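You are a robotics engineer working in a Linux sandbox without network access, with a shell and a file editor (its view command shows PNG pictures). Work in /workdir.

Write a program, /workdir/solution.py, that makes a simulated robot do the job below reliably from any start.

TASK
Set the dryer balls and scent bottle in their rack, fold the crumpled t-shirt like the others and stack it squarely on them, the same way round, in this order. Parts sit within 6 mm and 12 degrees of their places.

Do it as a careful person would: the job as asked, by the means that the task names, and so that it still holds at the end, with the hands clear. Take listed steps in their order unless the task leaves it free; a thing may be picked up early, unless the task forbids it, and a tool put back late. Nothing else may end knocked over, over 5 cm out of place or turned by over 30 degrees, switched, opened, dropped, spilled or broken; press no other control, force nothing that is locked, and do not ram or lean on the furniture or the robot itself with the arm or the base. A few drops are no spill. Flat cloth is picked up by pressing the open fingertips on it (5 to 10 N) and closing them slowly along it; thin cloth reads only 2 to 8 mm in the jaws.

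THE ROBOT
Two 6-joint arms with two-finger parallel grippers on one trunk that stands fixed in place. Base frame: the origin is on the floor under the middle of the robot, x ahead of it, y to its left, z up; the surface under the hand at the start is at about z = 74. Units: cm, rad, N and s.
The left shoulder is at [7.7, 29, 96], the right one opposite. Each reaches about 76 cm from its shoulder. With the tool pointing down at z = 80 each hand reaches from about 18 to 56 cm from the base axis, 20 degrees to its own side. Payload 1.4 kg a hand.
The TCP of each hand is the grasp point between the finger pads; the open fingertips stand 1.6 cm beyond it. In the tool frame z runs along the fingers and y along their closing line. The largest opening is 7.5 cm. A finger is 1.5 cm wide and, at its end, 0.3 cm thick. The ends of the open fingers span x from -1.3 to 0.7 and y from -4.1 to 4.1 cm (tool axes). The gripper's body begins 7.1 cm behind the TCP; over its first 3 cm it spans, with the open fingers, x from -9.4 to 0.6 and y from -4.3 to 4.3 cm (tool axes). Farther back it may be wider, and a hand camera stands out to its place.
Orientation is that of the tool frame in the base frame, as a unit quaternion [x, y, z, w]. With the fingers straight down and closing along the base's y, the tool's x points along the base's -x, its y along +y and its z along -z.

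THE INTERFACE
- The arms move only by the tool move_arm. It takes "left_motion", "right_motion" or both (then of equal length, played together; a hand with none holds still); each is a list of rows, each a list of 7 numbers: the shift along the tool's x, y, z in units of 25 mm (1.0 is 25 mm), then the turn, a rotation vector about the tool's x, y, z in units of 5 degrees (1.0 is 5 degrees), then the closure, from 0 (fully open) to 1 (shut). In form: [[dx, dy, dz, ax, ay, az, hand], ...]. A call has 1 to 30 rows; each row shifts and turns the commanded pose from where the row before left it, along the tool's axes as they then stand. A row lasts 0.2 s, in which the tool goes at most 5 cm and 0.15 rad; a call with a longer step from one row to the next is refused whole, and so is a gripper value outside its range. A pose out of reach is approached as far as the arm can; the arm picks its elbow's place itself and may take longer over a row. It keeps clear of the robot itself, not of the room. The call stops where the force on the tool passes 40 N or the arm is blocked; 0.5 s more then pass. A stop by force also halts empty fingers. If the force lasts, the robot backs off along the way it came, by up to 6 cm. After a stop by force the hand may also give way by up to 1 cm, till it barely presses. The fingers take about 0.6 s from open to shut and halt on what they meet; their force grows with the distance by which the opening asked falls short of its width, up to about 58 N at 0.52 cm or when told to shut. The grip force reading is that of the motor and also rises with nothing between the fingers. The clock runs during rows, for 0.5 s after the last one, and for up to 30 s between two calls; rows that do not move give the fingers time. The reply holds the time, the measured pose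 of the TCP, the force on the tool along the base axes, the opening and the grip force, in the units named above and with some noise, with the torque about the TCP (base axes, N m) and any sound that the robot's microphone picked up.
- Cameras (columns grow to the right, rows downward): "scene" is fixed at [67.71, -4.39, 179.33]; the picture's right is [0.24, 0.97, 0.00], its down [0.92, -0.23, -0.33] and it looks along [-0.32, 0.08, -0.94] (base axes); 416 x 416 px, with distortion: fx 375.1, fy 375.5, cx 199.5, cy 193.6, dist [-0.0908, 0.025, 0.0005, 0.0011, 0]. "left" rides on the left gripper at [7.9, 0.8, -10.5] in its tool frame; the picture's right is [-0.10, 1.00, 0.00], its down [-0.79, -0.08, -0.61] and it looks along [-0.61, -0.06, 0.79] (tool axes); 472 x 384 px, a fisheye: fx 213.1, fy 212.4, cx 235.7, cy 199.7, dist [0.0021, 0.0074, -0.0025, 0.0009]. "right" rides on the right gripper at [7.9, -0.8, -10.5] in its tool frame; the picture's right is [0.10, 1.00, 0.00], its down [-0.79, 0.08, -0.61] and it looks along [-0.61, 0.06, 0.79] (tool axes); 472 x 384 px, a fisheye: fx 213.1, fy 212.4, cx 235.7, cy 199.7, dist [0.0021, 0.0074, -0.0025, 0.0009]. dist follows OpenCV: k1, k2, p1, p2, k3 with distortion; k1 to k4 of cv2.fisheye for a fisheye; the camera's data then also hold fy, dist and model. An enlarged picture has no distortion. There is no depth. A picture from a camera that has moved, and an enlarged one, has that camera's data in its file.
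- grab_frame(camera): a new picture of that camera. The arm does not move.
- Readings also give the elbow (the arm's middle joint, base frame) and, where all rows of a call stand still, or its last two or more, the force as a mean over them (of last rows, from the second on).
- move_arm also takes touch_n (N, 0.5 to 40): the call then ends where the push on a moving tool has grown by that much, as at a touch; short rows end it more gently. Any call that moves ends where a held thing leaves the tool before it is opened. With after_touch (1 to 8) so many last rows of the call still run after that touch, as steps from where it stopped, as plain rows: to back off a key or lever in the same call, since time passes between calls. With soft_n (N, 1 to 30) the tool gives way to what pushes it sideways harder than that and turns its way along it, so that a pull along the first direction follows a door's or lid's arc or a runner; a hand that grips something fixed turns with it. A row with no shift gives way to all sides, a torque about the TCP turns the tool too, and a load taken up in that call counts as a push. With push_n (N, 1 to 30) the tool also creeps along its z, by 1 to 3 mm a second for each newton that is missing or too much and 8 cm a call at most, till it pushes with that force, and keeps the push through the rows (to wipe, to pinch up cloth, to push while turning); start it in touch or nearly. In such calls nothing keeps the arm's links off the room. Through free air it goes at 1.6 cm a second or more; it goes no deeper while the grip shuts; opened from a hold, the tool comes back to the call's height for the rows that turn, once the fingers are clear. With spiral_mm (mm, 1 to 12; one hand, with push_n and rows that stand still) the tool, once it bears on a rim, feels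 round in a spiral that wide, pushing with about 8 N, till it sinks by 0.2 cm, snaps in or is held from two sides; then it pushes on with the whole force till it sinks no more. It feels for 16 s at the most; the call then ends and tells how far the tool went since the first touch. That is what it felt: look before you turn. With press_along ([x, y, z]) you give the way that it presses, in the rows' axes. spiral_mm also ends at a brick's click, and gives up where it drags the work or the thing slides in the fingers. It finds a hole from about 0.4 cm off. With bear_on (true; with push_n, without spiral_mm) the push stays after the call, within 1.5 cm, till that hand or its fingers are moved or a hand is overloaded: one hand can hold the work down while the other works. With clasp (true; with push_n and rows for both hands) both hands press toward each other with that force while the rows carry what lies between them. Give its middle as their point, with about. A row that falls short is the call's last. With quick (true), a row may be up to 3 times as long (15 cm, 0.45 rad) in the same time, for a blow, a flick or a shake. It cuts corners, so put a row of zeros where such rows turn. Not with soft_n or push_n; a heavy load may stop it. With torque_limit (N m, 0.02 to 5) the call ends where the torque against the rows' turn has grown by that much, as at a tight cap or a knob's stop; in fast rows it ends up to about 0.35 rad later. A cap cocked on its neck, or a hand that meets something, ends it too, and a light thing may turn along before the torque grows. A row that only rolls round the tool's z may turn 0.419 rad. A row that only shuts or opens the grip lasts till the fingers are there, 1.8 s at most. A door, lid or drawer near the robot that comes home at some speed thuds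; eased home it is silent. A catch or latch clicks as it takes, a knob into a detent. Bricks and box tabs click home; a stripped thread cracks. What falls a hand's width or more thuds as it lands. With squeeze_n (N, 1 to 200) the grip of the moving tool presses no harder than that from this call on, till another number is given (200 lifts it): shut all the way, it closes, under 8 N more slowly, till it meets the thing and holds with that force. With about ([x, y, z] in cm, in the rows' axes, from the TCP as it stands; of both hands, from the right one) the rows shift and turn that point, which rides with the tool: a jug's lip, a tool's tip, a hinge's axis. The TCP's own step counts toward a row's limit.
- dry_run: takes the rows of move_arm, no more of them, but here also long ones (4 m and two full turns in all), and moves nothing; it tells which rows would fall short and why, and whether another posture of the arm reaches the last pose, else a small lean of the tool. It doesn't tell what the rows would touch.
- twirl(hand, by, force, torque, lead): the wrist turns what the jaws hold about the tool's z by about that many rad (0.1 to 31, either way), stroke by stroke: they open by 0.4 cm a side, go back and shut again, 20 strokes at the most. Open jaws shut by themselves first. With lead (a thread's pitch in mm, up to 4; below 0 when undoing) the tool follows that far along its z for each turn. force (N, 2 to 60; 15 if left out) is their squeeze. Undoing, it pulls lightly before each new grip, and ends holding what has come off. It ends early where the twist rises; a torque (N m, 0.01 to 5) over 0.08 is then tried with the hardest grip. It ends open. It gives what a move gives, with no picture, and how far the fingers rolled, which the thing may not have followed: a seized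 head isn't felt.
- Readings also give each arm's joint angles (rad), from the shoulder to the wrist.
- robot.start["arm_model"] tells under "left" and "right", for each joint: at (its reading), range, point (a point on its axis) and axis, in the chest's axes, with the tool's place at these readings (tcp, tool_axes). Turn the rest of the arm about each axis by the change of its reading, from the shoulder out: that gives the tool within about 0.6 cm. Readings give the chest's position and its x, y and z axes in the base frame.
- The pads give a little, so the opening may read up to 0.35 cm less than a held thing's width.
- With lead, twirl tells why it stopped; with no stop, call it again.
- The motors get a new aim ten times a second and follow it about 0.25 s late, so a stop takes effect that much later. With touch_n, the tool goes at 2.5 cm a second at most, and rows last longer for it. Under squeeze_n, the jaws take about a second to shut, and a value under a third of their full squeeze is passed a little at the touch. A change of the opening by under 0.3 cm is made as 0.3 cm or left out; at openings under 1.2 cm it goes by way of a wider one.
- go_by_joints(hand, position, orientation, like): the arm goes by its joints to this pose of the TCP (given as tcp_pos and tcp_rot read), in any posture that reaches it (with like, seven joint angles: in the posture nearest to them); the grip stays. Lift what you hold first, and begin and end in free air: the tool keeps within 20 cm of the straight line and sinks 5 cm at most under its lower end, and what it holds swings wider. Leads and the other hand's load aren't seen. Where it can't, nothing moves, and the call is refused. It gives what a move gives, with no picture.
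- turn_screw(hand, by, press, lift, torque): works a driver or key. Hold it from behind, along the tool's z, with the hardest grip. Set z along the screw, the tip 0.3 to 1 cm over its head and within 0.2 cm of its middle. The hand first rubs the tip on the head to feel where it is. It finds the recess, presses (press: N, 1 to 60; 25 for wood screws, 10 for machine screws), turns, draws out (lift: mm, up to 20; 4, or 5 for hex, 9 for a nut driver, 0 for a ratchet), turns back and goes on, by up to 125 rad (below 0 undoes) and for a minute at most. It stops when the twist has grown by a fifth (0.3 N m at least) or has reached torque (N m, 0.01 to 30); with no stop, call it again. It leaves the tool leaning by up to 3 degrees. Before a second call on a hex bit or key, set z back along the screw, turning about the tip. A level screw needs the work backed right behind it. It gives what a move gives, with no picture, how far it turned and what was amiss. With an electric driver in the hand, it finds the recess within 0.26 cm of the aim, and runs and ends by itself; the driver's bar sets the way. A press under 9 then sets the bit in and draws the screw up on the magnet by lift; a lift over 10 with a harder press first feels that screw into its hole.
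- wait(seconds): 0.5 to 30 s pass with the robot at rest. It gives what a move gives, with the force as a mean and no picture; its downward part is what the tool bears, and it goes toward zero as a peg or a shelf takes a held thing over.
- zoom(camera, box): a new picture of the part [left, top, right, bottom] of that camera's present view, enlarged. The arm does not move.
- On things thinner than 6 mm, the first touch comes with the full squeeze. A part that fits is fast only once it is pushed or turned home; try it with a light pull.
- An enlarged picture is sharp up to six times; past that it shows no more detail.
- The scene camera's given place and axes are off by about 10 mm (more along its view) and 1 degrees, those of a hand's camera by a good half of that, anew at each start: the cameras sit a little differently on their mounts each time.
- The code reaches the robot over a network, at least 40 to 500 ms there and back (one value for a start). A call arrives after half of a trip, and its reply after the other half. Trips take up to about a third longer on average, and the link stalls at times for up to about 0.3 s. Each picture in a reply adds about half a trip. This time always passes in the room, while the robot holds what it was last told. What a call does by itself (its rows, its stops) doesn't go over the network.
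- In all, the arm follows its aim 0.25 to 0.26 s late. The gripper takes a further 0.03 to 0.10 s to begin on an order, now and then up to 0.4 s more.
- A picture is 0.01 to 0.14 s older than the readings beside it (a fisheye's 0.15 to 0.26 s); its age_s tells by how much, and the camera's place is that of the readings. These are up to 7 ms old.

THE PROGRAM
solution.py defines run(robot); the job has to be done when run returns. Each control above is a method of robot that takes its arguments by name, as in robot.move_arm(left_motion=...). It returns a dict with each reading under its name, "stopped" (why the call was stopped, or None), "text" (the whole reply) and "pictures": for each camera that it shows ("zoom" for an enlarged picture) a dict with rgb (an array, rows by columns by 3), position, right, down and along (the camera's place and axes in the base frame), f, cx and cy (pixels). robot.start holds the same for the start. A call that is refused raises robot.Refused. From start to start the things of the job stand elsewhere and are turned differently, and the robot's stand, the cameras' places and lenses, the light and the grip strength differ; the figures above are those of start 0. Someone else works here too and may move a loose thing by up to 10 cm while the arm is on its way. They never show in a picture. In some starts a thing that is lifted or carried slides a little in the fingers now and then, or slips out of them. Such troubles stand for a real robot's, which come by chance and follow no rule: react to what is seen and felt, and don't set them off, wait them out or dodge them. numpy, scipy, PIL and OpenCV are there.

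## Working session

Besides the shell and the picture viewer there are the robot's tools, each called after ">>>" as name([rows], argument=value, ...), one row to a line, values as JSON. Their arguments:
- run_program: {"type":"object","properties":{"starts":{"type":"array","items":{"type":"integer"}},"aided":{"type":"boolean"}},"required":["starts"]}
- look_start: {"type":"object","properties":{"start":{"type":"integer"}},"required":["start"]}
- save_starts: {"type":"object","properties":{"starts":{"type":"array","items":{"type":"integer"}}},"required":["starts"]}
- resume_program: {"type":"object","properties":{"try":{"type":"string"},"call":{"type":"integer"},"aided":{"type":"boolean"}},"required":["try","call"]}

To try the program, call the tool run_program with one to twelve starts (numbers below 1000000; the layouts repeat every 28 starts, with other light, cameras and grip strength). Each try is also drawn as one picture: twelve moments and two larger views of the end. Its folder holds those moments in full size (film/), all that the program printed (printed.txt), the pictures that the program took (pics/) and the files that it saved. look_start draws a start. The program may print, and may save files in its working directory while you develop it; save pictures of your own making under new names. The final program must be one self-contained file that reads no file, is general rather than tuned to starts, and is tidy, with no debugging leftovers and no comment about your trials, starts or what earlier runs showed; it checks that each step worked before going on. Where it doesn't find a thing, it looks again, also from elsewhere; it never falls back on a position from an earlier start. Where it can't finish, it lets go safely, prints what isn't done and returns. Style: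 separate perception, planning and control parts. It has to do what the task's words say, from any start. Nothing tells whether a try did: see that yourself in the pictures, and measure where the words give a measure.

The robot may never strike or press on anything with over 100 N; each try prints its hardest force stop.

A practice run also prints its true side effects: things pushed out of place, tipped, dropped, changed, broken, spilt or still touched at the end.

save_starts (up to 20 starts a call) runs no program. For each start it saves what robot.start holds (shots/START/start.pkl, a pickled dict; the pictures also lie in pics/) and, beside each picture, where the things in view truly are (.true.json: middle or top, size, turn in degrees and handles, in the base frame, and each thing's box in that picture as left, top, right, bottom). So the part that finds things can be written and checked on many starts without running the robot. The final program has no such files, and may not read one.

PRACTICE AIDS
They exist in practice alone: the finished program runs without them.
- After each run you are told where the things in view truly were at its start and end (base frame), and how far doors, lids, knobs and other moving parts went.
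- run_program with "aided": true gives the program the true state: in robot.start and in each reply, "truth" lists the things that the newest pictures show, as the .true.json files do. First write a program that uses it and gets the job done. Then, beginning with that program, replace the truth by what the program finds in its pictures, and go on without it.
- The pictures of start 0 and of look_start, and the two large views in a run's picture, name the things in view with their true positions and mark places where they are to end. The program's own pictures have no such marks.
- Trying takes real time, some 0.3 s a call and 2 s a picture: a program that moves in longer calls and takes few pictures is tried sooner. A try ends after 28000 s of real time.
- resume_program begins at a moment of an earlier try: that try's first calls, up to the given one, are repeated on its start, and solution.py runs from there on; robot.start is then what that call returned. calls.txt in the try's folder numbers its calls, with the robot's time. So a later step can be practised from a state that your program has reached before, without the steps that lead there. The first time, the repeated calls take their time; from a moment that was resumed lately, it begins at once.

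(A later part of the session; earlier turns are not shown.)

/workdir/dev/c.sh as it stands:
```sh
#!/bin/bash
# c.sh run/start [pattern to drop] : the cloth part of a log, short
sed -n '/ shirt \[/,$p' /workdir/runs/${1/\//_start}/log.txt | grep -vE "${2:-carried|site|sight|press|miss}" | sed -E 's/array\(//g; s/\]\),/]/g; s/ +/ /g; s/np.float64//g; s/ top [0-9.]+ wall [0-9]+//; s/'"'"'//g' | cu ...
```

```bash
cd /workdir; cat src/b_see_cloth.py; cat dev/st.py; cat dev/m.py
```

```text
def mirrored(half):
    """A symmetric line, from its half on the side of +y, which begins in the middle."""
    half = np.array(half, float)
    return np.vstack([half[:0:-1] * (1, -1), half])


def spaced(corners, step):
    """Points at even steps along the line through the corners, and the normals to their right."""
    run = np.append(0.0, np.cumsum(length(np.diff(corners, axis=0))))
    places = np.linspace(0.0, run[-1], int(run[-1] / step) + 1)
    points = np.column_stack([np.interp(places, run, values) for values in corners.T])
    ahead = np.gradient(points, axis=0)
    return points, ahead[:, ::-1] * (1, -1) / length(ahead)[:, None]


# The flat shirt's frame has its origin between the tips of the collar and heads toward the hem.
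SHIRT_LENGTH, BODY_HALF = 42.5, 15.3
SHOULDER_LINE = mirrored([(1.3, 0.0), (0.9, 3.2), (0.0, 5.2), (1.1, 6.3), (2.3, 8.9), (4.6, 14.0)])
NECK_LINE = mirrored([(1.3, 0.0), (0.9, 3.2), (0.0, 5.2), (1.1, 6.3), (1.9, 8.0)])
SHIRT_OUTLINE = mirrored([(0.0, 0.0), (0.0, 5.2), (4.6, 14.0), (13.0, 23.0), (19.0, 20.0), (19.0, 16.0), (42.5, 15.3), (42.5, 0.0)])

# A folded shirt's frame has its origin in the middle and heads toward the collar.
FOLDED_OUTLINE = mirrored([(10.2, 0.0), (10.5, 3.0), (11.3, 5.0), (10.1, 6.1), (9.0, 9.0), (0.0, 9.2), (-10.0, 8.6),
                           (-10.7, 5.0), (-11.0, 0.0)])
DUCK = np.array([-4.1, 0.0])
DUCK_OUTLINE = np.array([(-5.1, 0.0) + 3.35 * unit(a) for a in range(50, 311, 20)] +
                        [(-0.9, -0.2) + 2.1 * unit(a) for a in range(-45, 101, 29)])
CLOTH_Z = TABLE_Z + 0.4


def cleaned(likeness):
    return ndimage.binary_opening(cv2.GaussianBlur(np.float32(likeness), (0, 0), 0.8) > 0.5, np.ones((3, 3)))


def cloth_mask(plan):
    return cleaned(np.maximum(plan.teal(), plan.yellow()))


def depth_map(plan, mask):
    """How deep each cell lies within the mask, or outside it; an unseen cell takes after the nearest seen one."""
    mask = mask[tuple(ndimage.distance_transform_edt(~plan.seen, return_distances=False, return_indices=True))]
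    depth = np.where(mask, ndimage.distance_transform_edt(mask) - 0.5, 0.5 - ndimage.distance_transform_edt(~mask))
    return cv2.GaussianBlur(np.float32(depth * plan.step), (0, 0), 0.8)


class Silhouette:
    """A piece of cloth as seen from above."""

    def __init__(self, plan, mask):
        self.plan, self.mask, self.depths = plan, mask, depth_map(plan, mask)
        self.centre, self.area = plan.xy[mask].mean(axis=0), mask.sum() * plan.step ** 2
        contour = max(cv2.findContours(np.uint8(mask), cv2.RETR_EXTERNAL, cv2.CHAIN_APPROX_NONE)[0], key=len)
        self.rim = plan.place(contour[::2, 0, ::-1])
        self.rim += self.depth(self.rim)[:, None] * self.outward(self.rim)
        self.whole = (plan.read(ndimage.binary_erosion(plan.seen, iterations=3), self.rim) < 0.5).sum() < 6
        printed = plan.yellow() * mask
        self.face_up = printed.sum() * plan.step ** 2 > 4.0
        self.print_centre = np.tensordot(printed, plan.xy) / max(printed.sum(), 1.0)

    def depth(self, xy):
        return self.plan.read(self.depths, xy)

    def outward(self, xy, reach=1.2):
        ring = np.array([unit(a) for a in range(0, 360, 30)])
        way = -self.depth(np.asarray(xy)[..., None, :] + reach * ring) @ ring
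        return way / np.maximum(length(way), 1e-6)[..., None]

    def nearest(self, xy):
        return self.rim[length(self.rim - xy).argmin()]

    def corners(self):
        """The places where the rim juts out."""
        jut = 0.5 - self.plan.ring_mean(self.mask, 0.0, 3.0)[0]
        return np.array(self.plan.peaks(jut * (self.mask & (self.depths < self.plan.step)), 0.09, 4.0))

    def sides(self, frame, ahead):
        """Where the rim lies to the right and to the left of a frame's axis, so far along it."""
        local = frame.local(self.rim)
        miss = np.abs(local[:, 0] - ahead)
        across = local[miss < max(0.7, miss.min() + 0.1), 1]
        return np.array([across.min(), across.max()])

    def end(self, frame, across):
        """How far the cloth reaches along a frame's axis, so far to the left of it."""
        return self.sides(Frame(frame.origin, frame.heading + 90), across)[0] * -1


def find_shirt(view, centre, half, pile):
    """The silhouette of the largest piece of cloth beside the pile, or None."""
    plan = Plan(view, centre, half, CLOTH_Z, 0.25)
    rays = at(plan.xy, CLOTH_Z) - view.position
    from_pile = np.min([pile.distance(view.position + rays * (z - view.position[2]) / rays[..., 2:], PILE_SIZE)
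                        for z in (TABLE_Z, PILE_Z)], axis=0)
    for gap in (-99.0, 0.5, 1.5, 3.0):
        labels, count = ndimage.label(cloth_mask(plan) & plan.seen & (from_pile > gap))
        areas = np.bincount(labels[from_pile > 3.0], minlength=count + 1)[1:] * plan.step ** 2
        if count == 0 or areas.max() < 80.0:
            return None
        mask = ndimage.binary_fill_holes(labels == 1 + areas.argmax())
        if (mask & (from_pile < max(gap, -3.0) + 0.5)).sum() * plan.step ** 2 < 6.0:
            break
    return Silhouette(plan, mask)


def snap_frame(shirt, frame, points):
    """The frame near a guess that brings a model's points onto the rim, and by how much they miss it."""
    def misses(change):
        return shirt.depth(Frame(frame.origin + change[:2], frame.heading + change[2]).world(points))

    fit = least_squares(misses, np.zeros(3), loss="soft_l1", f_scale=0.3, x_scale=(1, 1, 4), diff_step=None)
    return Frame(frame.origin + fit.x[:2], frame.heading + fit.x[2]), np.abs(fit.fun)


def find_collar(shirt):
    """The shirt's frame, told by the collar and the shoulders, and their mean misfit."""
    line = spaced(SHOULDER_LINE, 0.6)[0]
    weights = np.where(np.abs(line[:, 1]) < 7.0, 2.5, 1.0)
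    chest = np.moveaxis(np.mgrid[6:13:3, -6:7:3], 0, -1).reshape(-1, 2)
    nape, guesses = SHOULDER_LINE[len(SHOULDER_LINE) // 2], []
    for heading in range(0, 360, 4):
        turned = Frame((0, 0), heading)
        misses = np.minimum(np.abs(shirt.depth(shirt.rim[:, None] + turned.world(line - nape))), 1.5)
        bare = (shirt.depth(shirt.rim[:, None] + turned.world(chest - nape)) < 0).mean(axis=1)
        costs = np.average(misses, axis=1, weights=weights) + bare
        guesses.append((costs.min(), Frame(shirt.rim[costs.argmin()] - turned.world(nape), heading)))
    fits = [snap_frame(shirt, frame, line) for _, frame in sorted(guesses, key=first)[:6]]
    return min(((frame, np.average(np.minimum(misses, 1.5), weights=weights)) for frame, misses in fits), key=last)


def find_body(shirt):
    """The frame of a shirt that lies roughly open, told by its whole outline, and the mean misfit. Its ends may be tucked in."""
    fits = []
    for heading, tucked in itertools.product(range(0, 360, 15), (0.0, 4.0)):
        end = SHIRT_LENGTH - tucked
        line = np.vstack([spaced(SHOULDER_LINE, 1.0)[0], spaced(mirrored([(end, 0.0), (end, BODY_HALF), (21.0, BODY_HALF)]), 1.5)[0]])
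        frame, misses = snap_frame(shirt, Frame(shirt.centre - end / 2 * unit(heading), heading), line)
        sleeves = shirt.depth(frame.world([(12.0, -BODY_HALF - 2.0), (12.0, BODY_HALF + 2.0)]))
        fits.append((frame, np.minimum(misses, 3.0).mean() + 0.02 * tucked - 0.1 * np.clip(sleeves, -2.0, 0.0).sum()))
    return min(fits, key=last)


def find_neck(shirt):
    """The shirt's frame as the collar tells it and as the body does, each None where it is doubtful, and the collar's misfit."""
    (collar, misfit), (body, body_misfit) = find_collar(shirt), find_body(shirt)
    log('shirt', shirt.centre, 'area %.0f collar' % shirt.area, collar.origin, '%.0f %.2f body' % (collar.heading, misfit), body.origin, '%.0f %.2f' % (body.heading, body_misfit), shirt.face_up, ts())  #D
    body = body if body_misfit < 0.9 else None
    if shirt.area < 700.0 or misfit > 0.36 or body and misfit > 0.2 and length(collar.origin - body.origin) > 5.0:
        collar = None
    return collar, body, misfit


def body_frame(shirt, collar):
    """The shirt's frame, its axis set through the middle of the body."""
    stations = np.arange(25.0, 38.0, 3.0)
    middles = [shirt.sides(collar, ahead).mean() for ahead in stations]
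    slope, start = np.polyfit(np.append(stations, [0.0] * 3), np.append(middles, [0.0] * 3), 1)
    return Frame(collar.world((0.0, start)), collar.heading + math.degrees(math.atan(slope)))


def lies_flat(shirt, frame, leeway):
    """Whether the body lies spread out, with both corners of the hem."""
    hem = np.array([shirt.end(frame, across) for across in (-12.5, -6.0, 0.0, 6.0, 12.5)])
    sides = np.abs([shirt.sides(frame, ahead) for ahead in (25.0, 30.0, 35.0, hem.min() - 2.0)])
    log('   flat? hem', hem, 'sides', sides.ravel(), 'area %.0f' % shirt.area)  #D
    return max(np.ptp(hem) / 3.0, np.abs(hem - SHIRT_LENGTH - 1.0).max() / 2.7, np.abs(sides - BODY_HALF).max() / 2.2) < leeway


def follow_neck(shirt, frame):
    """The frame of a shirt whose neck may have shifted a little, while its hem has stayed."""
    neck, misses = snap_frame(shirt, frame, spaced(NECK_LINE, 0.6)[0])
    if misses.mean() > 0.45 or length(neck.origin - frame.origin) > 4.0:
        return frame
    return Frame(neck.origin, angle_of(frame.world((SHIRT_LENGTH - 3.0, 0.0)) - neck.origin))


def find_crease(view, frame, stations, side):
    """The points (in the frame) where the cloth ends on one side, at those stations along the axis that are in view."""
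    plan = Plan(view, frame.world((np.mean(stations), 11.0 * side)), np.ptp(stations) / 2 + 9.0, CLOTH_Z, 0.2)
    depths, clear, points = depth_map(plan, cloth_mask(plan)), ndimage.binary_erosion(plan.seen, iterations=3), []
    for ahead in stations:
        line = np.array([(ahead, side * across) for across in np.arange(16.0, 5.0, -0.05)])
        edge = (plan.read(depths, frame.world(line)) > 0).argmax()
        if edge > 0 and plan.read(clear, frame.world(line[edge])) > 0.5:
            points.append(line[edge])
    return np.reshape(points, (-1, 2))


def find_package(shirt, heading):
    """The frame and the size of the least rectangle round a folded shirt that heads roughly this way."""
    frames = [Frame(shirt.centre, heading + turn) for turn in np.arange(-20.0, 20.1, 0.5)]
    frame = min(frames, key=lambda frame: np.ptp(np.percentile(frame.local(shirt.rim), (3, 97), axis=0), axis=0).prod())
    ends = np.percentile(frame.local(shirt.rim), (1, 99), axis=0)
    return Frame(frame.world(ends.mean(axis=0)), frame.heading), np.ptp(ends, axis=0)


def jut(shirt, frame, size):
    """By how much a part of a folded shirt sticks out beyond the bulk of its side, at the most."""
    juts = []
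    for quarter in range(4):
        turned = Frame(frame.origin, frame.heading + 90 * quarter)
        side = [shirt.end(turned, across) for across in np.linspace(-0.4, 0.4, 17) * size[1 - quarter % 2]]
        juts.append(turned.local(shirt.rim)[:, 0].max() - np.percentile(side, 60))
    return max(juts)


def package_faults(shirt, frame, size):
    """By how much (about cm) a folded shirt is beyond each of the limits of a neat one."""
    duck = frame.local(shirt.print_centre) if shirt.face_up else np.full(2, 9.0)
    log('   jut %.1f' % jut(shirt, frame, size), 'duck', duck)  #D
    return {"size": np.abs(size - PILE_SIZE).max() - 2.1, "not square": 20.0 * (0.845 - shirt.area / size.prod()),
            "something sticks out": jut(shirt, frame, size) - 1.5, "collar not in the middle": abs(duck[1]) - 2.0,
            "print": abs(duck[0] - DUCK[0]) - 3.0}


def register(view, points, normals, pivot, spread, bulk=0.0):
    """Fits a rim of teal cloth to the picture, by a shift and a turn (rad) about the pivot of the given spread.

    Cloth that stands up by bulk may hide the rim on its far side. Gives where the pivot truly is, the turn
    as a matrix, and the share of the visible rim that fits."""
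    level = points[:, 2].mean()
    plan = Plan(view, points[:, :2].mean(axis=0), np.ptp(points[:, :2], axis=0) / 2 + 9.0, level, 0.2)
    depths, clear = depth_map(plan, cleaned(plan.teal())), ndimage.binary_erosion(plan.seen, iterations=2)
    rays = points - view.position
    slopes = (rays[:, :2] * normals).sum(axis=1) / -rays[:, 2]
    doubt = 0.2 + 0.35 * np.abs(slopes) + bulk * np.maximum(slopes, 0.0) + 0.012 * length(points - pivot)

    def traces(change):
        rays = pivot + change[:3] + (points - pivot) @ turn_about(change[3:]).T - view.position
        return (view.position + rays * (level - view.position[2]) / np.minimum(rays[:, 2:], -0.5))[:, :2]

    def misses(change, seen):
        return np.append(plan.read(depths, traces(change * spread)) * seen / doubt, 1.5 * change)

    def cost(change):
        places = traces(change * spread)
        miss = np.minimum(np.abs(plan.read(depths, places)) / (doubt + 0.4), 2.0)
        return np.where(plan.read(clear, places) > 0.5, miss, 0.8).mean() + 0.02 * change @ change

    change = min((np.array([x, y, 0, 0, 0, 0]) for x, y in itertools.product(np.linspace(-2.4, 2.4, 13), repeat=2)), key=cost)
    for softness in (2.0, 1.0, 1.0):
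        seen = plan.read(clear, traces(change * spread)) > 0.5
        fit = least_squares(misses, change, args=(seen,), loss="cauchy", f_scale=softness, diff_step=None)
        change = fit.x
    share = (np.abs(fit.fun[:-6]) < 1.5)[seen].sum() / max(seen.sum(), 15)
    return pivot + (change * spread)[:3], turn_about((change * spread)[3:]), share


def find_duck(view, centre, half, z):
    """The frame of the folded shirt whose top lies at the height z, told by its print and its outline, and the match."""
    plan = Plan(view, centre, np.add(half, 14.0), z, 0.4)
    teal, yellow = (np.where(plan.seen, values, 0.5) for values in (plan.teal(), plan.yellow()))
    rim, outward = spaced(FOLDED_OUTLINE, 2.0)
    terms = ((teal, rim - 2.0 * outward, 1.0), (teal, rim + 3.5 * outward, -1.0), (yellow, [(-6.5, 0), (-4, 0), (-0.8, 0)], 0.5))
    ducks = plan.peaks(plan.ring_mean(yellow, 0.0, 2.0)[0] * plan.ring_mean(teal, 5.0, 6.0)[0] * plan.seen, 0.35, 8.0)[:4]
    frames = [Frame(duck - Frame((0, 0), heading).world(DUCK + (back, 0)), heading)
              for duck in ducks for heading in range(0, 360, 4) for back in (-1.0, 0.5)]
    fits = [(frame, sum(weight * plan.read(values, frame.world(spots)).mean() for values, spots, weight in terms) / 1.5)
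            for frame in frames]
    return max(fits, key=last, default=(None, 0.0))


def fit_pile(view, pile, spot, spread):
    """Where the view shows a spot on the pile's top, the turn that levels the view, and the match."""
    rim, outward = spaced(FOLDED_OUTLINE, 1.0)
    rim, outward = pile.world(rim), outward @ pile.axes
    faces_camera = ((view.position[:2] - rim) * outward).sum(axis=1) > 0
    duck = pile.world(DUCK_OUTLINE)
    points = np.vstack([at(rim, np.where(faces_camera, TABLE_Z + 0.6, PILE_Z - 0.6)), at(duck, PILE_Z)])
    inward = pile.world(DUCK) - duck
    return register(view, points, np.vstack([outward, 0.1 * inward]), at(pile.world(spot), PILE_Z), spread)


exec(open('/workdir/dev/lib.py').read())
class Obj: pass
def state(run,name='spread',k=0):
    L=[l for l in open('/workdir/runs/'+run.replace('/','_start')+'/marks.txt') if l.startswith(name+' ')]
    return eval(L[k].split(' ',2)[2])
class Hands(ClothHands):
    def __init__(s,place): s.place=place; s.offsets={h:[] for h in SIDE}; s.held={}
    def plan(s,options,waypoints):
        r=plan_carries(options,waypoints,s.place.obstacles())
        if not r: return -math.inf,None,None
        s.paths=r[0][2]; s.gap=min(map(arm_gap,*s.paths.values())) if len(options)==2 else 9
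        return r[0] if s.gap>2.5 else (-math.inf,None,None)
def folding(run,name='spread',k=0):
    S=state(run,name,k); p=Workplace.__new__(Workplace); vars(p).update(S['place']); f=Folding.__new__(Folding); vars(f).update(S['fold']); f.place=p; f.hands=Hands(p); f.chance=np.random.default_rng(0)
    f.site=Site(p.table,p.rack,p.pile,View(cam.load(int(run.split('/')[1]))['pictures']['scene'])); return f
def shirt_at(f,run,n): return find_shirt(getview(run,n),(50,-8),45,f.place.pile)
import sys,glob
from cam import *
# m.py run:pic ... [c=l,t,r,b] [s=scale] [n=cols]
o=dict(c='0,0,472,384',s='0.85',n='4'); ims=[]
for a in sys.argv[1:]:
    if '=' in a: o[a[0]]=a[2:]
for a in sys.argv[1:]:
    if '=' in a: continue
    r,ps=a.split(':'); r=r.replace('/','_start')
    for p in ps.split(','):
        f=picfile(r,int(p)); l,t,rr,b=map(int,o['c'].split(',')); im=cv2.imread(f)[...,::-1]
        im=im[t:b,l:rr] if im.shape[1]==472 else cv2.resize(im,(b-t,b-t),interpolation=cv2.INTER_AREA)
        s=float(o['s']); im=cv2.resize(im,None,fx=s,fy=s,interpolation=cv2.INTER_CUBIC if s>1 else cv2.INTER_AREA); im=(255*(im/255.)**.75).astype(np.uint8)
        cv2.putText(im,a.split(':')[0][-6:]+':'+p,(4,14),0,.45,(255,255,0)); ims.append(im)
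save('a',grid(ims,min(int(o['n']),len(ims))))
```

```bash
cd /workdir; for s in 0 5 7 13; do echo "=== $s"; dev/c.sh 056/$s 'carried|site|sight|miss|crease|^strip' 170 | head -75; done
```

```text
=== 0
162 232.6 shirt [ 50.8 -13.7] area 320 collar [56.5 -6.6] 228 0.50 body [56.9 -6.4] 229 2.60 False TRUE c [ 52.2 -14. 76.2] open 0.22 neck [ 56.7 -10.5 74.2]
162 232.6 passage [3.7, 3.7, 4.3] enough 4.0
163 232.6 gap 3.8 margin 1.3
163 232.6 pinch {left: ([46.5, -3. ] 35, 12, 0.8), right: ([ 41.2, -15.8] -78, -31, 0.6)}
169 245.1 press 0 {left: lag 1.8 F 6, right: lag 1.3 F 7}
172 248.7 shut [0.22, 0.14]
183 268.4 shirt [49.1 -8. ] area 1060 collar [39.5 8.1] 302 0.17 body [51.4 12.2] 268 1.45 False TRUE c [48.7 -8.7 75. ] open 0.69 neck [40. 6.6 74.2]
183 268.4 suits -15.8 0.8
183 268.4 shoulder lay
184 268.4 gap 6.9 margin 1.3
184 268.4 pinch {left: ([51.1, 10.5] 5, 0, 1.0), right: ([32.4, -1. ] 61, 24, 0.8)}
190 280.0 press 0 {left: lag 1.9 F 6, right: lag 1.6 F 8}
193 283.7 shut [0.24, 0.24]
202 302.1 shirt [45.7 -1.9] area 1153 collar [25.1 -4.6] 8 0.34 body [24.4 -2.2] 1 1.20 False TRUE c [46.3 -2.5 74.9] open 0.75 neck [27.3 -5. 74.3]
203 302.1 gap 6.2 margin 1.3
203 302.1 pinch {left: ([25.1, 0.5] -60, -12, 0.9), right: ([ 46. , -19.4] 62, 0, 1.0)}
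209 314.1 press 0 {left: lag 1.1 F 4, right: lag 2.0 F 7}
212 317.9 shut [0.0, 0.29]
218 324.4 press 1 {left: lag 1.0 F 6}
226 332.0 press 2 {left: lag 1.4 F 7}
228 335.1 shut [0.19]
236 351.5 shirt [ 51.7 -10.9] area 1136 collar [ 36.6 -23.6] 39 0.59 body [67.9 1. ] 219 1.52 True TRUE c [ 54.5 -10.9 74.7] open 0.74 neck [63.8 0.3 74.8]
237 351.5 gap 7.1 margin 1.3
237 351.5 pinch {left: ([ 30.6, -12.7] -66, 12, 0.9), right: ([ 45.8, -33.2] -30, -12, 0.9)}
244 365.8 press 0 {left: lag 1.7 F 6, right: lag 1.2 F 5}
247 369.5 shut [0.24, 0.29]
256 387.0 shirt [ 49.2 -10.5] area 1288 collar [27.4 -5.2] 350 0.44 body [ 27.1 -10.7] 2 0.65 False TRUE c [ 47. -10.7 74.7] open 0.83 neck [ 28.3 -12.1 74.7]
256 387.0 hem lay
257 387.0 gap 10.4 margin 1.3
257 387.0 pinch {left: ([62.9, 4.9] 0, 38, 0.5), right: ([ 64.1, -25.3] -10, 24, 0.7)}
265 401.3 press 0 {left: lag 2.5 F 8, right: lag 2.1 F 8}
268 405.4 shut [0.22, 0.22]
295 447.5 shirt [41.7 -4.1] area 1156 collar [60.2 -1.7] 184 0.12 body [60.8 -1.9] 184 0.94 True TRUE c [41.3 -3.9 74.6] open 0.75 neck [59.2 -2.1 74.2]
295 447.5 shoulder lay
296 447.5 gap 6.5 margin 1.3
296 447.5 pinch {left: ([55.7, 9.2] -60, 24, 0.8), right: ([ 57. , -13.4] -103, -12, 0.8)}
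304 460.4 press 0 {left: lag 2.3 F 9, right: lag 1.8 F 5}
307 464.4 shut [0.24, 0.22]
314 480.8 shirt [43.4 -2.1] area 1200 collar [ 28.5 -15.3] 28 0.33 body [24.4 -5.3] 11 0.84 False TRUE c [44.9 -1.6 74.8] open 0.78 neck [27.2 -4.5 74.2]
314 480.8 hem lay
315 480.8 gap 6.5 margin 1.3
315 480.8 pinch {left: ([58.1, 10.6] -33, 24, 0.8), right: ([ 63.1, -11.9] 32, 31, 0.4)}
321 493.4 !! STOP stopped in row 3 (right hand): the force on the tool passed its limit at 40 N (the readings are from after the stop); the commanded pose is now the meas
321 493.4 PRINT Spreading the shirt: the arm was stopped in row 3 (right hand): the force on the tool passed its limit at 40 N (the readings are from after the stop).
328 501.9 shirt [43.5 -2. ] area 1207 collar [ 28.5 -15.3] 28 0.34 body [24.5 -5.3] 11 0.82 False TRUE c [44.9 -1.6 74.8] open 0.79 neck [27.2 -4.5 74.2]
328 501.9 passage [-5.6, -6.8, 1.8] enough 1.5
329 501.9 dry -3.1 left hand would fall short: row 8, 9, 10, 11, 12 (row 8: the arm would meet the other arm; short by 
329 501.9 passage [-4.3, -6.8, 2.3] enough 2.0
330 501.9 dry -3.0 left hand would fall short: row 8, 9, 10, 11, 12 (row 8: the arm would meet the other arm; short by 
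330 501.9 passage [-4.2, -5.9, 1.4] enough 1.1
331 501.9 dry -3.8 left hand would fall short: row 8, 9, 10, 11, 12 (row 8: the arm would meet the other arm; short by 
331 501.9 passage [-6.6, -6.9, 4.8] enough 4.0
332 501.9 dry -2.9 left hand would fall short: row 8, 9, 10, 20 (row 8: the arm would meet the other arm; short by 15.2
332 501.9 passage [-1.5, -4.3, 3.3] enough 3.0
333 501.9 dry -2.8 left hand would fall short: row 8, 9, 10, 11, 12 (row 8: the arm would meet the other arm; short by 
333 501.9 passage [-4.4, -6.5, 1.5] enough 1.2
334 501.9 dry -4.1 left hand would fall short: row 8, 9, 10, 11, 12 (row 8: the arm would meet the other arm; short by 
334 501.9 passage [-5.6, -6.8, 1.8] enough 1.5
335 501.9 dry -3.1 left hand would fall short: row 8, 9, 10, 11, 12 (row 8: the arm would meet the other arm; short by 
335 501.9 passage [-4.3, -6.8, 2.3] enough 2.0
336 501.9 dry -3.0 left hand would fall short: row 8, 9, 10, 11, 12 (row 8: the arm would meet the other arm; short by 
336 501.9 passage [-4.2, -5.9, 1.4] enough 1.1
337 501.9 dry -3.8 left hand would fall short: row 8, 9, 10 (row 8: the arm would meet the other arm; short by 9.5 cm a
337 501.9 passage [-6.6, -6.9, 4.8] enough 4.0
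338 501.9 dry -2.9 left hand would fall short: row 8, 9, 10 (row 8: the arm would meet the other arm; short by 15.2 cm 
338 501.9 passage [-1.5, -4.3, 3.3] enough 3.0
339 501.9 dry -2.8 left hand would fall short: row 8, 9, 10, 12 (row 8: the arm would meet the other arm; short by 4.9 
339 501.9 passage [-4.4, -6.5, 1.5] enough 1.2
340 501.9 dry -4.1 left hand would fall short: row 8, 9, 10, 11, 12 (row 8: the arm would meet the other arm; short by 
340 501.9 passage [-5.6, -6.8, 1.8] enough 1.5
341 501.9 dry -4.1 left hand would fall short: row 8, 9, 10, 11, 12 (row 8: the arm would meet the other arm; short by 
341 501.9 passage [-5.4, -7.0, 0.9] enough 0.6
342 501.9 dry -4.6 left hand would fall short: row 7, 8, 9, 10, 11, 12 (row 7: the arm would meet the other arm; short 
342 501.9 passage [-1.9, -5.9, 1.9] enough 1.6
343 501.9 dry -3.0 left hand would fall short: row 8, 9, 10, 12, 13 (row 8: the arm would meet the other arm; short by 
=== 5
240 384.9 shirt [ 51.9 -35.7] area 337 collar [ 57.4 -28.1] 230 0.46 body [ 57.7 -27.8] 231 2.59 False TRUE c [ 52.2 -34. 76.2] open 0.22 neck [ 56.7 -30.5 74.2]
240 384.9 tug [-1.4 7.9]
240 384.9 pinch {right: ([ 47.3, -24.6] 27, 0, 1.0)}
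245 393.7 press 0 {right: lag 2.0 F 7}
247 396.7 shut [0.25]
253 405.1 shirt [ 50.1 -29.9] area 430 collar [ 56.5 -22.1] 220 0.35 body [ 83.1 -31. ] 177 2.85 False TRUE c [ 49.9 -27.8 76. ] open 0.28 neck [ 55.3 -26.1 74.2]
253 405.1 passage [3.4, 2.9, 3.4, 3.4, 2.9, 3.4] enough 3.7
254 405.1 gap 2.7 margin 1.3
254 405.1 pinch {left: ([ 45.4, -16.1] -3, 38, 0.2), right: ([ 38.9, -30.6] -62, 12, 0.8)}
260 418.4 press 0 {left: lag 3.6 F 6, right: lag 1.4 F 12}
269 426.8 press 2 {left: lag 2.0 F 6}
278 435.4 press 2 {left: lag 2.3 F 6}
280 438.5 shut [0.29, 0.25]
290 457.8 shirt [ 54.3 -30.3] area 1223 collar [ 39.2 -17.4] 324 0.09 body [ 39.6 -16.2] -42 1.26 False TRUE c [ 55.1 -28.7 74.6] open 0.77 neck [ 39.9 -16.9 74.2]
290 457.8 suits -31.8 -1.8
290 457.8 shoulder lay
291 457.8 gap 5.4 margin 1.3
291 457.8 pinch {left: ([ 48.7, -10.7] 2, 31, 0.1), right: ([ 35.9, -28.9] 261, 0, 0.9)}
299 474.7 press 1 {left: lag 2.4 F 8, right: lag 1.5 F 17}
302 478.7 shut [0.25, 0.22]
309 498.4 shirt [ 51.9 -27. ] area 1309 collar [ 31.9 -35.6] 19 0.24 body [ 31.8 -36.2] 385 0.52 False TRUE c [ 51.1 -25.4 74.7] open 0.83 neck [ 33. -33.5 74.2]
309 498.4 suits -3.7 -1.8
309 498.4 flat? hem [43.1 41.3 42.1 42.5 41.8] sides [15.7 16. 16. 16.4 16. 16.2 15.7 15.3] area 1309
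311 498.4 strip [ 31.7 -35.5] [-16.3 -18.9 -19.8 -15.6 -16. -16. -15.4] [ 9.9 17. 19.4 15.7 16.3 16.3 15.9] TRUE c [ 51.1 -25.4 74.7] open 0.83 neck [ 33. -33.5 74.2]
311 498.4 pinch {right: ([58.7, -6.8] 24, 24, 0.8)}
317 510.1 press 0 {right: lag 2.3 F 8}
319 513.4 shut [0.25]
326 522.8 strip [ 31.9 -34.7] [-16.3 -19.3 -20.2 -15.8 -16.1 -16. -15.4] [10.5 17.2 20. 10.6 9.3 8.9 8.9] TRUE c [ 51.7 -25.5 74.8] open 0.75 neck [ 33.3 -32.7 74.2]
326 522.8 pinch {right: ([ 72.3, -33.3] -6, 44, -0.6)}
333 533.7 press 0 {right: lag 2.3 F 7}
335 536.8 shut [0.22]
344 548.5 strip [ 32.1 -34.8] [-14.4 -18.2 -17.7 -10.1 -8.6 -8. -7.3] [10.6 17.3 20.3 10.6 9.3 8.7 8.7] TRUE c [ 51.6 -24.6 74.9] open 0.64 neck [ 33.4 -32.8 74.2]
344 548.5 pinch {right: ([ 38.8, -10.9] 23, 0, 1.0)}
349 558.5 press 0 {right: lag 1.9 F 6}
351 561.6 shut [0.25]
362 574.1 strip [ 31.9 -35. ] [-14.2 -18.2 -17.6 -10. -8.6 -7.9 -7.4] [8.5 8.9 9. 9.1 9.1 8.7 8.6] TRUE c [ 52. -26.4 74.8] open 0.55 neck [ 33.2 -33. 74.2]
362 574.1 pinch {right: ([ 51. , -45.4] 23, 0, 1.0)}
368 583.4 press 0 {right: lag 2.1 F 6}
370 586.4 shut [0.32]
380 597.9 strip [ 31.6 -34.5] [-7.9 -8.3 -9. -9.6 -8.9 -8.1 -7.5] [8.5 8.8 9. 9.2 9.1 8.6 8.6] TRUE c [ 51.1 -24.6 74.9] open 0.47 neck [ 32.9 -32.6 74.2]
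380 597.9 width -9.7 9.1
381 597.9 gap 2.6 margin 1.3
381 597.9 half [ 31.6 -34.5] 23.3 strip 42.5 {left: [ 30. , -27.4, 74. ] right: [ 36.2, -40.4, 74. ])}
386 611.3 pinch {left: ([ 30. , -27.4] 293, 38, 0.4), right: ([ 36.2, -40.4] 303, -24, 0.8)}
392 618.1 press 0 {left: lag 3.5 F 12, right: lag 1.3 F 7}
400 625.7 press 2 {left: lag 2.4 F 8}
408 633.6 press 2 {left: lag 1.8 F 5}
410 636.8 shut [0.0, 0.32]
419 645.5 press 2 {left: lag 2.3 F 7}
421 651.9 shut [0.0]
428 659.0 press 1 {left: lag 1.7 F 6}
430 661.9 shut [0.0]
430 661.9 PRINT Folding the shirt in half: the left hand holds no cloth.
435 670.5 strip [ 31.2 -34.7] [-7.5 -8.4 -9.1 -9.6 -8.9 -8.1 -7.7] [8.8 9. 9. 9.1 9. 8.5 8.4] TRUE c [ 50.7 -24.8 74.9] open 0.46 neck [ 32.4 -32.9 74.2]
435 670.5 width -9.7 9.1
436 670.5 gap 1.4 margin 1.3
436 670.5 half [ 31.2 -34.8] 23.5 strip 42.7 {left: [ 29.9, -27.5, 74. ] right: [ 36.1, -40.5, 74. ])}
441 684.1 pinch {left: ([ 29.9, -27.5] 293, 38, 0.4), right: ([ 36.1, -40.5] 303, -24, 0.8)}
447 691.0 press 0 {left: lag 3.6 F 10, right: lag 1.5 F 9}
456 700.1 press 2 {left: lag 2.5 F 9}
458 706.5 shut [0.07, 0.25]
465 714.1 press 1 {left: lag 1.6 F 2}
467 720.5 shut [0.0]
473 727.4 press 1 {left: lag 2.0 F 6}
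475 730.4 shut [0.0]
475 730.4 PRINT Folding the shirt in half: the left hand holds no cloth.
480 739.0 strip [ 30.8 -34.9] [-7.3 -8.5 -9.2 -9.6 -8.9 -8.1 -7.5] [8.6 9. 9.1 9.2 9.1 8.6 8.5] TRUE c [ 50.1 -24.9 74.9] open 0.46 neck [ 32. -33. 74.2]
480 739.0 width -9.7 9.2
481 739.0 gap 1.0 margin 1.3
481 739.0 half [ 30.8 -34.9] 23.7 strip 42.4 {left: [ 29.4, -27.6, 74. ] right: [ 36.3, -40.3, 74. ])}
486 751.8 pinch {left: ([ 29.4, -27.6] 293, 38, 0.4), right: ([ 36.3, -40.3] 303, -24, 0.8)}
494 760.4 press 0 {left: lag 3.3 F 10, right: lag 1.3 F 7}
497 764.2 shut [0.0, 0.29]
506 773.3 press 2 {left: lag 2.6 F 7}
508 776.6 shut [0.22]
=== 7
244 338.0 shirt [ 46. -19.5] area 333 collar [ 51.7 -12.1] 229 0.45 body [ 51.9 -11.7] 231 2.58 False TRUE c [ 47.2 -19. 76.2] open 0.22 neck [ 51.7 -15.5 74.2]
244 338.0 passage [3.9, 3.9, 4.5] enough 4.0
245 338.0 gap 4.2 margin 1.3
245 338.0 pinch {left: ([41.6, -8.4] 35, 12, 0.8), right: ([ 36.3, -21.6] -69, -31, 0.6)}
251 351.1 press 0 {left: lag 2.3 F 6, right: lag 1.1 F 6}
254 355.2 shut [0.22, 0.2]
264 373.6 shirt [ 50.9 -11.8] area 1190 collar [39.6 3.8] 309 0.12 body [39.9 4.3] 304 1.30 False TRUE c [ 52.1 -12.8 74.6] open 0.76 neck [40.3 2.8 74.2]
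264 373.6 suits -19.0 0.3
264 373.6 shoulder lay
265 373.6 gap 8.0 margin 1.3
265 373.6 pinch {left: ([50.9, 7.7] 12, 0, 1.0), right: ([33.2, -6.6] 63, 24, 0.8)}
273 388.7 press 0 {left: lag 2.5 F 8, right: lag 2.3 F 17}
283 398.5 press 2 {left: lag 2.5 F 8}
290 405.9 press 2 {left: lag 2.1 F 7}
292 409.2 shut [0.22, 0.22]
299 427.6 shirt [48.4 -5.6] area 1374 collar [26.1 -9.3] 7 0.12 body [26.6 -8.5] 7 0.59 False TRUE c [47.8 -5.7 74.6] open 0.87 neck [27.8 -9.1 74.2]
299 427.6 suits 0.1 0.3
299 427.6 flat? hem [43.2 43.9 44.5 44.5 44.9] sides [14. 15.4 15.3 15.3 16.1 15.3 16.6 15.1] area 1374
301 427.6 strip [26.1 -9.4] [-14.8 -18.7 -19.7 -13.7 -15.1 -16.1 -16.5] [15. 20.3 19.4 15.6 15.3 15.3 15.1] TRUE c [47.8 -5.7 74.6] open 0.87 neck [27.8 -9.1 74.2]
301 427.6 pinch {left: ([62.9, 10.7] 8, 31, 0.6)}
308 440.9 press 0 {left: lag 2.2 F 5}
310 444.1 shut [0.26]
318 455.8 strip [26.9 -8.2] [-15.4 -19.6 -20.1 -14.2 -15.2 -15.7 -15.7] [13.5 19.7 18.5 13.2 10.6 8.6 8.6] TRUE c [48.7 -5.7 74.7] open 0.78 neck [28.7 -7.9 74.2]
318 455.8 pinch {right: ([ 65.7, -18. ] 7, 31, 0.7)}
325 467.3 press 0 {right: lag 1.8 F 6}
327 470.2 shut [0.26]
336 482.1 strip [27. -8.2] [-14.8 -19.4 -20.2 -11.2 -9.4 -8.8 -8.4] [13.5 19.7 18.5 13.2 10.6 8.4 7.1] TRUE c [48.9 -5.3 74.7] open 0.71 neck [28.7 -8. 74.2]
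336 482.1 pinch {left: ([36.9, 11.9] 7, 0, 1.0)}
341 491.4 press 0 {left: lag 2.2 F 10}
343 494.3 shut [0.4]
350 506.0 strip [27.1 -8.2] [-14.7 -19.5 -20. -11.2 -9.5 -8.9 -8.4] [7.7 8.3 8.7 9. 9.2 8.7 7.1] TRUE c [49.2 -7.4 74.8] open 0.59 neck [28.8 -7.9 74.2]
350 506.0 pinch {right: ([ 43.7, -25.9] 7, 0, 1.0)}
355 514.9 press 0 {right: lag 1.9 F 8}
357 518.0 shut [0.29]
368 532.2 strip [27.1 -8. ] [-7.7 -8.4 -9.1 -9.6 -9.6 -9. -8.4] [7.7 8.3 8.7 9.1 9.2 8.7 7.2] TRUE c [49. -5.1 74.9] open 0.48 neck [28.8 -7.9 74.2]
368 532.2 width -9.5 9.5
369 532.2 gap 2.7 margin 1.3
369 532.2 half [27.1 -8. ] 6.6 strip 44.4 {left: [28.4, -0.6, 74. ] right: [ 29.6, -14.9, 74. ])}
374 545.1 pinch {left: ([28.4, -0.6] 266, 31, 0.6), right: ([ 29.6, -14.9] 286, -24, 0.7)}
380 552.2 press 0 {left: lag 1.9 F 15, right: lag 1.3 F 10}
383 556.7 shut [0.0, 0.18]
389 562.9 press 0 {left: lag 1.2 F 9}
391 565.6 shut [0.0]
396 571.4 press 0 {left: lag 1.1 F 11}
398 574.4 shut [0.0]
398 574.4 PRINT Folding the shirt in half: the left hand holds no cloth.
403 582.3 strip [26.8 -7.9] [-7.2 -8.3 -8.9 -9.4 -9.3 -8.8 -8.1] [7.9 8.5 9. 9.6 9.5 8.9 7.5] TRUE c [48.7 -5. 74.9] open 0.48 neck [28.5 -7.8 74.2]
403 582.3 width -9.5 9.7
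404 582.3 gap 5.5 margin 1.3
404 582.3 half [26.8 -7.9] 6.7 strip 44.6 {left: [28. , -0.5, 74. ] right: [ 30.7, -14.7, 74. ])}
409 594.9 pinch {left: ([28. , -0.5] 266, 31, 0.6), right: ([ 30.7, -14.7] 286, -24, 0.7)}
415 601.7 press 0 {left: lag 1.9 F 15, right: lag 1.7 F 16}
418 605.9 shut [0.0, 0.37]
423 611.2 press 0 {left: lag 1.1 F 8}
431 619.3 press 1 {left: lag 1.3 F 14}
433 622.0 shut [0.0]
438 628.1 press 0 {left: lag 1.2 F 14}
440 630.0 !! STOP stopped in row 1 (left hand): the force on the tool passed its limit at 40 N (the readings are from after the stop); the commanded pose is now the measu
440 630.0 shut [3.34]
441 632.5 PRINT Folding the shirt in half: the left hand holds no cloth.
448 643.4 strip [26.8 -7.9] [ -3.3 -13.6 -16.4 -14.7 -14.1 -6.4 -6.4] [-2.3 2.9 4.5 6. 3.2 -5.9 -5.9] TRUE c [ 46.2 -12.1 75.9] open 0.28 neck [ 53.6 -17.5 77.6]
448 643.4 PRINT Folding the shirt anew: it does not lie stretched out.
450 643.4 shirt [ 46.7 -10.9] area 442 collar [42.3 -0.9] 293 0.44 body [41.6 -0.8] 294 2.50 False TRUE c [ 46.2 -12.1 75.9] open 0.28 neck [ 53.6 -17.5 77.6]
451 643.4 gap 12.7 margin 1.3
451 643.4 pinch {left: ([52.3, 0.8] -30, 24, 0.8), right: ([ 42.5, -22.3] -25, 0, 1.0)}
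459 659.8 press 1 {left: lag 2.7 F 6, right: lag 3.2 F 8}
468 669.0 press 2 {right: lag 2.9 F 8}
470 672.2 shut [0.18, 0.29]
472 677.7 taut at 32.5248340786349
478 688.7 shirt [ 64.6 -12.5] area 331 collar [58. -3.5] 335 0.39 body [ 32.6 -14.7] 368 2.57 False TRUE c [ 65.8 -13.6 76.7] open 0.22 neck [ 64. -20.4 74.2]
479 688.7 gap 5.1 margin 1.3
479 688.7 pinch {left: ([63.7, 3.5] 1, 38, -1.0), right: ([ 57.5, -14.7] -34, 12, 0.9)}
487 703.8 press 0 {left: lag 1.6 F 2, right: lag 5.6 F 6}
490 707.9 shut [0.0, 0.24]
496 714.8 press 1 {left: lag 1.8 F 6}
=== 13
201 255.5 shirt [ 55.5 -24.8] area 333 collar [ 60.6 -17. ] 235 0.50 body [ 60.8 -16.6] 236 2.59 False TRUE c [ 54.9 -22.7 76.2] open 0.22 neck [ 59.1 -18.8 74.2]
201 255.5 passage [3.6, 3.7, 3.8] enough 3.7
202 255.5 gap 4.0 margin 1.3
202 255.5 pinch {left: ([ 50. , -14.4] -5, 38, -0.1), right: ([ 46. , -27.8] -73, -24, 0.7)}
208 267.0 press 0 {left: lag 4.5 F 8, right: lag 1.5 F 8}
215 273.3 press 1 {left: lag 1.7 F 7}
217 276.3 shut [0.17, 0.22]
227 293.8 shirt [ 51.4 -18.6] area 1158 collar [40.3 -3.4] 310 0.15 body [41.3 -2.2] 302 1.44 False TRUE c [ 51.1 -17.7 74.7] open 0.74 neck [39.8 -2.5 74.2]
227 293.8 suits -24.3 -0.2
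227 293.8 shoulder lay
228 293.8 gap 2.1 margin 1.3
228 293.8 pinch {left: ([51.4, 0.5] -1, 24, 0.7), right: ([ 34.5, -13.5] 59, 12, 0.9)}
228 293.8 passage [2.7, 2.0, 2.4, 2.7, 2.0, 2.4] enough 2.8
234 306.5 press 0 {left: lag 3.2 F 12, right: lag 1.6 F 13}
237 310.0 shut [0.25, 0.22]
244 327.6 shirt [ 48.9 -17.4] area 1278 collar [ 27.7 -22. ] 9 0.22 body [ 27.6 -21.1] 9 0.49 False TRUE c [ 47.7 -16. 74.8] open 0.81 neck [ 28.5 -19.7 74.3]
244 327.6 suits -0.3 -0.2
244 327.6 flat? hem [41.8 41.9 42.7 43.2 43.9] sides [15. 15.2 15.3 15. 14.5 14.9 14.1 14.1] area 1278
246 327.6 strip [ 27.9 -22. ] [-15.4 -17.1 -17.3 -14.9 -15.3 -14.5 -12.9] [13.8 19.3 20.4 15.3 15. 14.8 13.8] TRUE c [ 47.7 -16. 74.8] open 0.81 neck [ 28.5 -19.7 74.3]
246 327.6 pinch {right: ([62.8, -1.4] 21, 38, 0.4)}
251 338.2 press 0 {right: lag 2.4 F 4}
253 341.2 shut [0.31]
262 351.7 strip [ 28.7 -20.9] [-16.4 -17.7 -17.8 -15.1 -15.4 -14.1 -12.5] [12.1 17.7 20.4 11.8 9.9 8.2 8.7] TRUE c [ 48.5 -16.2 74.8] open 0.72 neck [ 29.3 -18.6 74.3]
262 351.7 pinch {right: ([ 66.3, -27.8] 9, 31, 0.7)}
267 359.7 press 0 {right: lag 2.1 F 7}
269 362.7 shut [0.25]
278 377.8 strip [ 28.9 -21.2] [-15. -16.9 -16.7 -12. -9.7 -8.4 -8.3] [12.3 17.9 20.6 11.8 10. 8.5 8.6] TRUE c [ 48.9 -15.4 74.9] open 0.66 neck [ 29.4 -18.8 74.4]
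278 377.8 pinch {right: ([41.2, 1.1] 10, 0, 1.0)}
283 387.0 press 0 {right: lag 2.3 F 8}
285 389.4 shut [0.28]
294 400.1 strip [ 28.6 -21.7] [-14.8 -16.7 -16.4 -11.7 -9.6 -8.4 -8.4] [8.5 9. 9.2 9.4 9.4 8.6 8.7] TRUE c [ 49. -17.3 74.9] open 0.56 neck [ 29.1 -19.3 74.2]
294 400.1 pinch {right: ([ 43.7, -35. ] 10, 0, 1.0)}
299 407.7 press 0 {right: lag 1.5 F 7}
301 410.9 shut [0.28]
308 419.6 strip [ 28.6 -21.7] [-7.6 -8.4 -8.9 -9.2 -8.8 -8.4 -8.4] [8.4 8.9 9.3 9.4 9.5 8.6 8.8] TRUE c [ 48.7 -15.9 75.1] open 0.47 neck [ 28.9 -19.4 74.2]
308 419.6 width -9.4 9.5
309 419.6 dry 2.4 left hand would fall short: row 6 (row 6: the arm would meet the other arm; short by 0.4 cm and 0.0 
310 419.6 dry 2.3 right hand would fall short: row 6 (row 6: the arm would meet the other arm; short by 1.0 cm and 0.0
311 419.6 gap 2.3 margin 1.3
311 419.6 half [ 28.6 -21.7] 11.3 strip 42.9 {left: [ 29. , -14.3, 74. ] right: [ 31.8, -28.4, 74. ])}
316 432.0 pinch {left: ([ 29. , -14.3] 271, 24, 0.8), right: ([ 31.8, -28.4] 281, -31, 0.5)}
316 432.0 passage [2.5, 0.9, 1.6, 2.5, 0.9, 1.6] enough 2.9
323 439.9 press 1 {left: lag 3.9 F 12, right: lag 1.6 F 16}
332 447.7 press 1 {left: lag 2.2 F 6}
334 449.5 !! STOP stopped in row 1 (right hand): the force on the tool passed its limit at 40 N (the readings are from after the stop); the commanded pose is now the meas
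334 449.5 shut [0.5, 0.59]
335 451.7 PRINT Folding the shirt in half: the left hand holds no cloth.
343 463.6 strip [ 28.6 -21.7] [ 3.9 -12.4 -13. -11.8 -10.7 -8.6 -8.6] [ 4.1 6.2 6.7 6.5 7.4 -7.1 -7.1] TRUE c [ 45.3 -18.7 75.8] open 0.28 neck [ 49. -20.8 77.5]
343 463.6 PRINT Folding the shirt anew: it does not lie stretched out.
345 463.6 shirt [ 48.7 -20.3] area 421 collar [ 46.5 -10.5] 279 0.46 body [45.5 -9.7] 282 2.60 True TRUE c [ 45.3 -18.7 75.8] open 0.28 neck [ 49. -20.8 77.5]
346 463.6 gap 3.3 margin 1.7
346 463.6 pinch {left: ([ 56.9, -10.1] -48, 44, -0.0), right: ([ 35.5, -15.9] 267, 0, 0.6)}
353 477.3 press 0 {left: lag 3.9 F 8, right: lag 1.7 F 13}
361 484.1 press 1 {right: lag 1.3 F 9}
363 487.0 shut [0.0, 0.2]
370 494.6 press 0 {left: lag 3.3 F 7}
376 500.4 press 1 {left: lag 1.7 F 4}
385 508.3 press 2 {left: lag 2.2 F 7}
387 510.8 shut [0.22]
390 517.3 taut at 26.401456165685794
396 528.5 shirt [ 53.7 -20.8] area 880 collar [ 52.3 -40.5] 108 0.39 body [ 52.4 -41.2] 90 1.84 False TRUE c [ 54.8 -22. 75.2] open 0.59 neck [ 53.7 -25.8 74.5]
397 528.5 gap 5.8 margin 1.7
397 528.5 pinch {left: ([38.7, -9.7] 65, 0, 0.9), right: ([ 42.6, -32.4] 27, 0, 1.0)}
403 541.2 press 0 {left: lag 3.1 F 9, right: lag 1.6 F 8}
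411 548.3 press 1 {left: lag 1.8 F 4}
413 550.8 shut [0.22, 0.22]
422 567.9 shirt [ 51.8 -16.2] area 1169 collar [ 44.5 -35.3] 93 0.56 body [ 53.3 -35.6] 91 1.16 False TRUE c [ 50.2 -17.2 74.8] open 0.74 neck [ 43.8 -23.4 75.6]
422 567.9 passage [-0.2, -2.7, 2.1] enough 1.8
423 567.9 dry -2.8 left hand would fall short: row 10, 11, 16 (row 10: the arm would meet the other arm; short by 1.8 c
423 567.9 passage [-0.7, -1.1, 1.7] enough 1.4
424 567.9 dry -1.1 left hand would fall short: row 10, 16, 17 (row 10: the arm would meet the other arm; short by 1.3 c
425 567.9 dry -1.1 right hand would fall short: row 5 (row 5: the arm would meet the other arm; short by 9.5 cm and 0.0
425 567.9 passage [-0.3, -1.7, 1.8] enough 1.5
426 567.9 dry -2.1 left hand would fall short: row 10, 11 (row 10: the arm would meet the other arm; short by 2.3 cm an
426 567.9 passage [-0.9, -2.0, 1.8] enough 1.5
```

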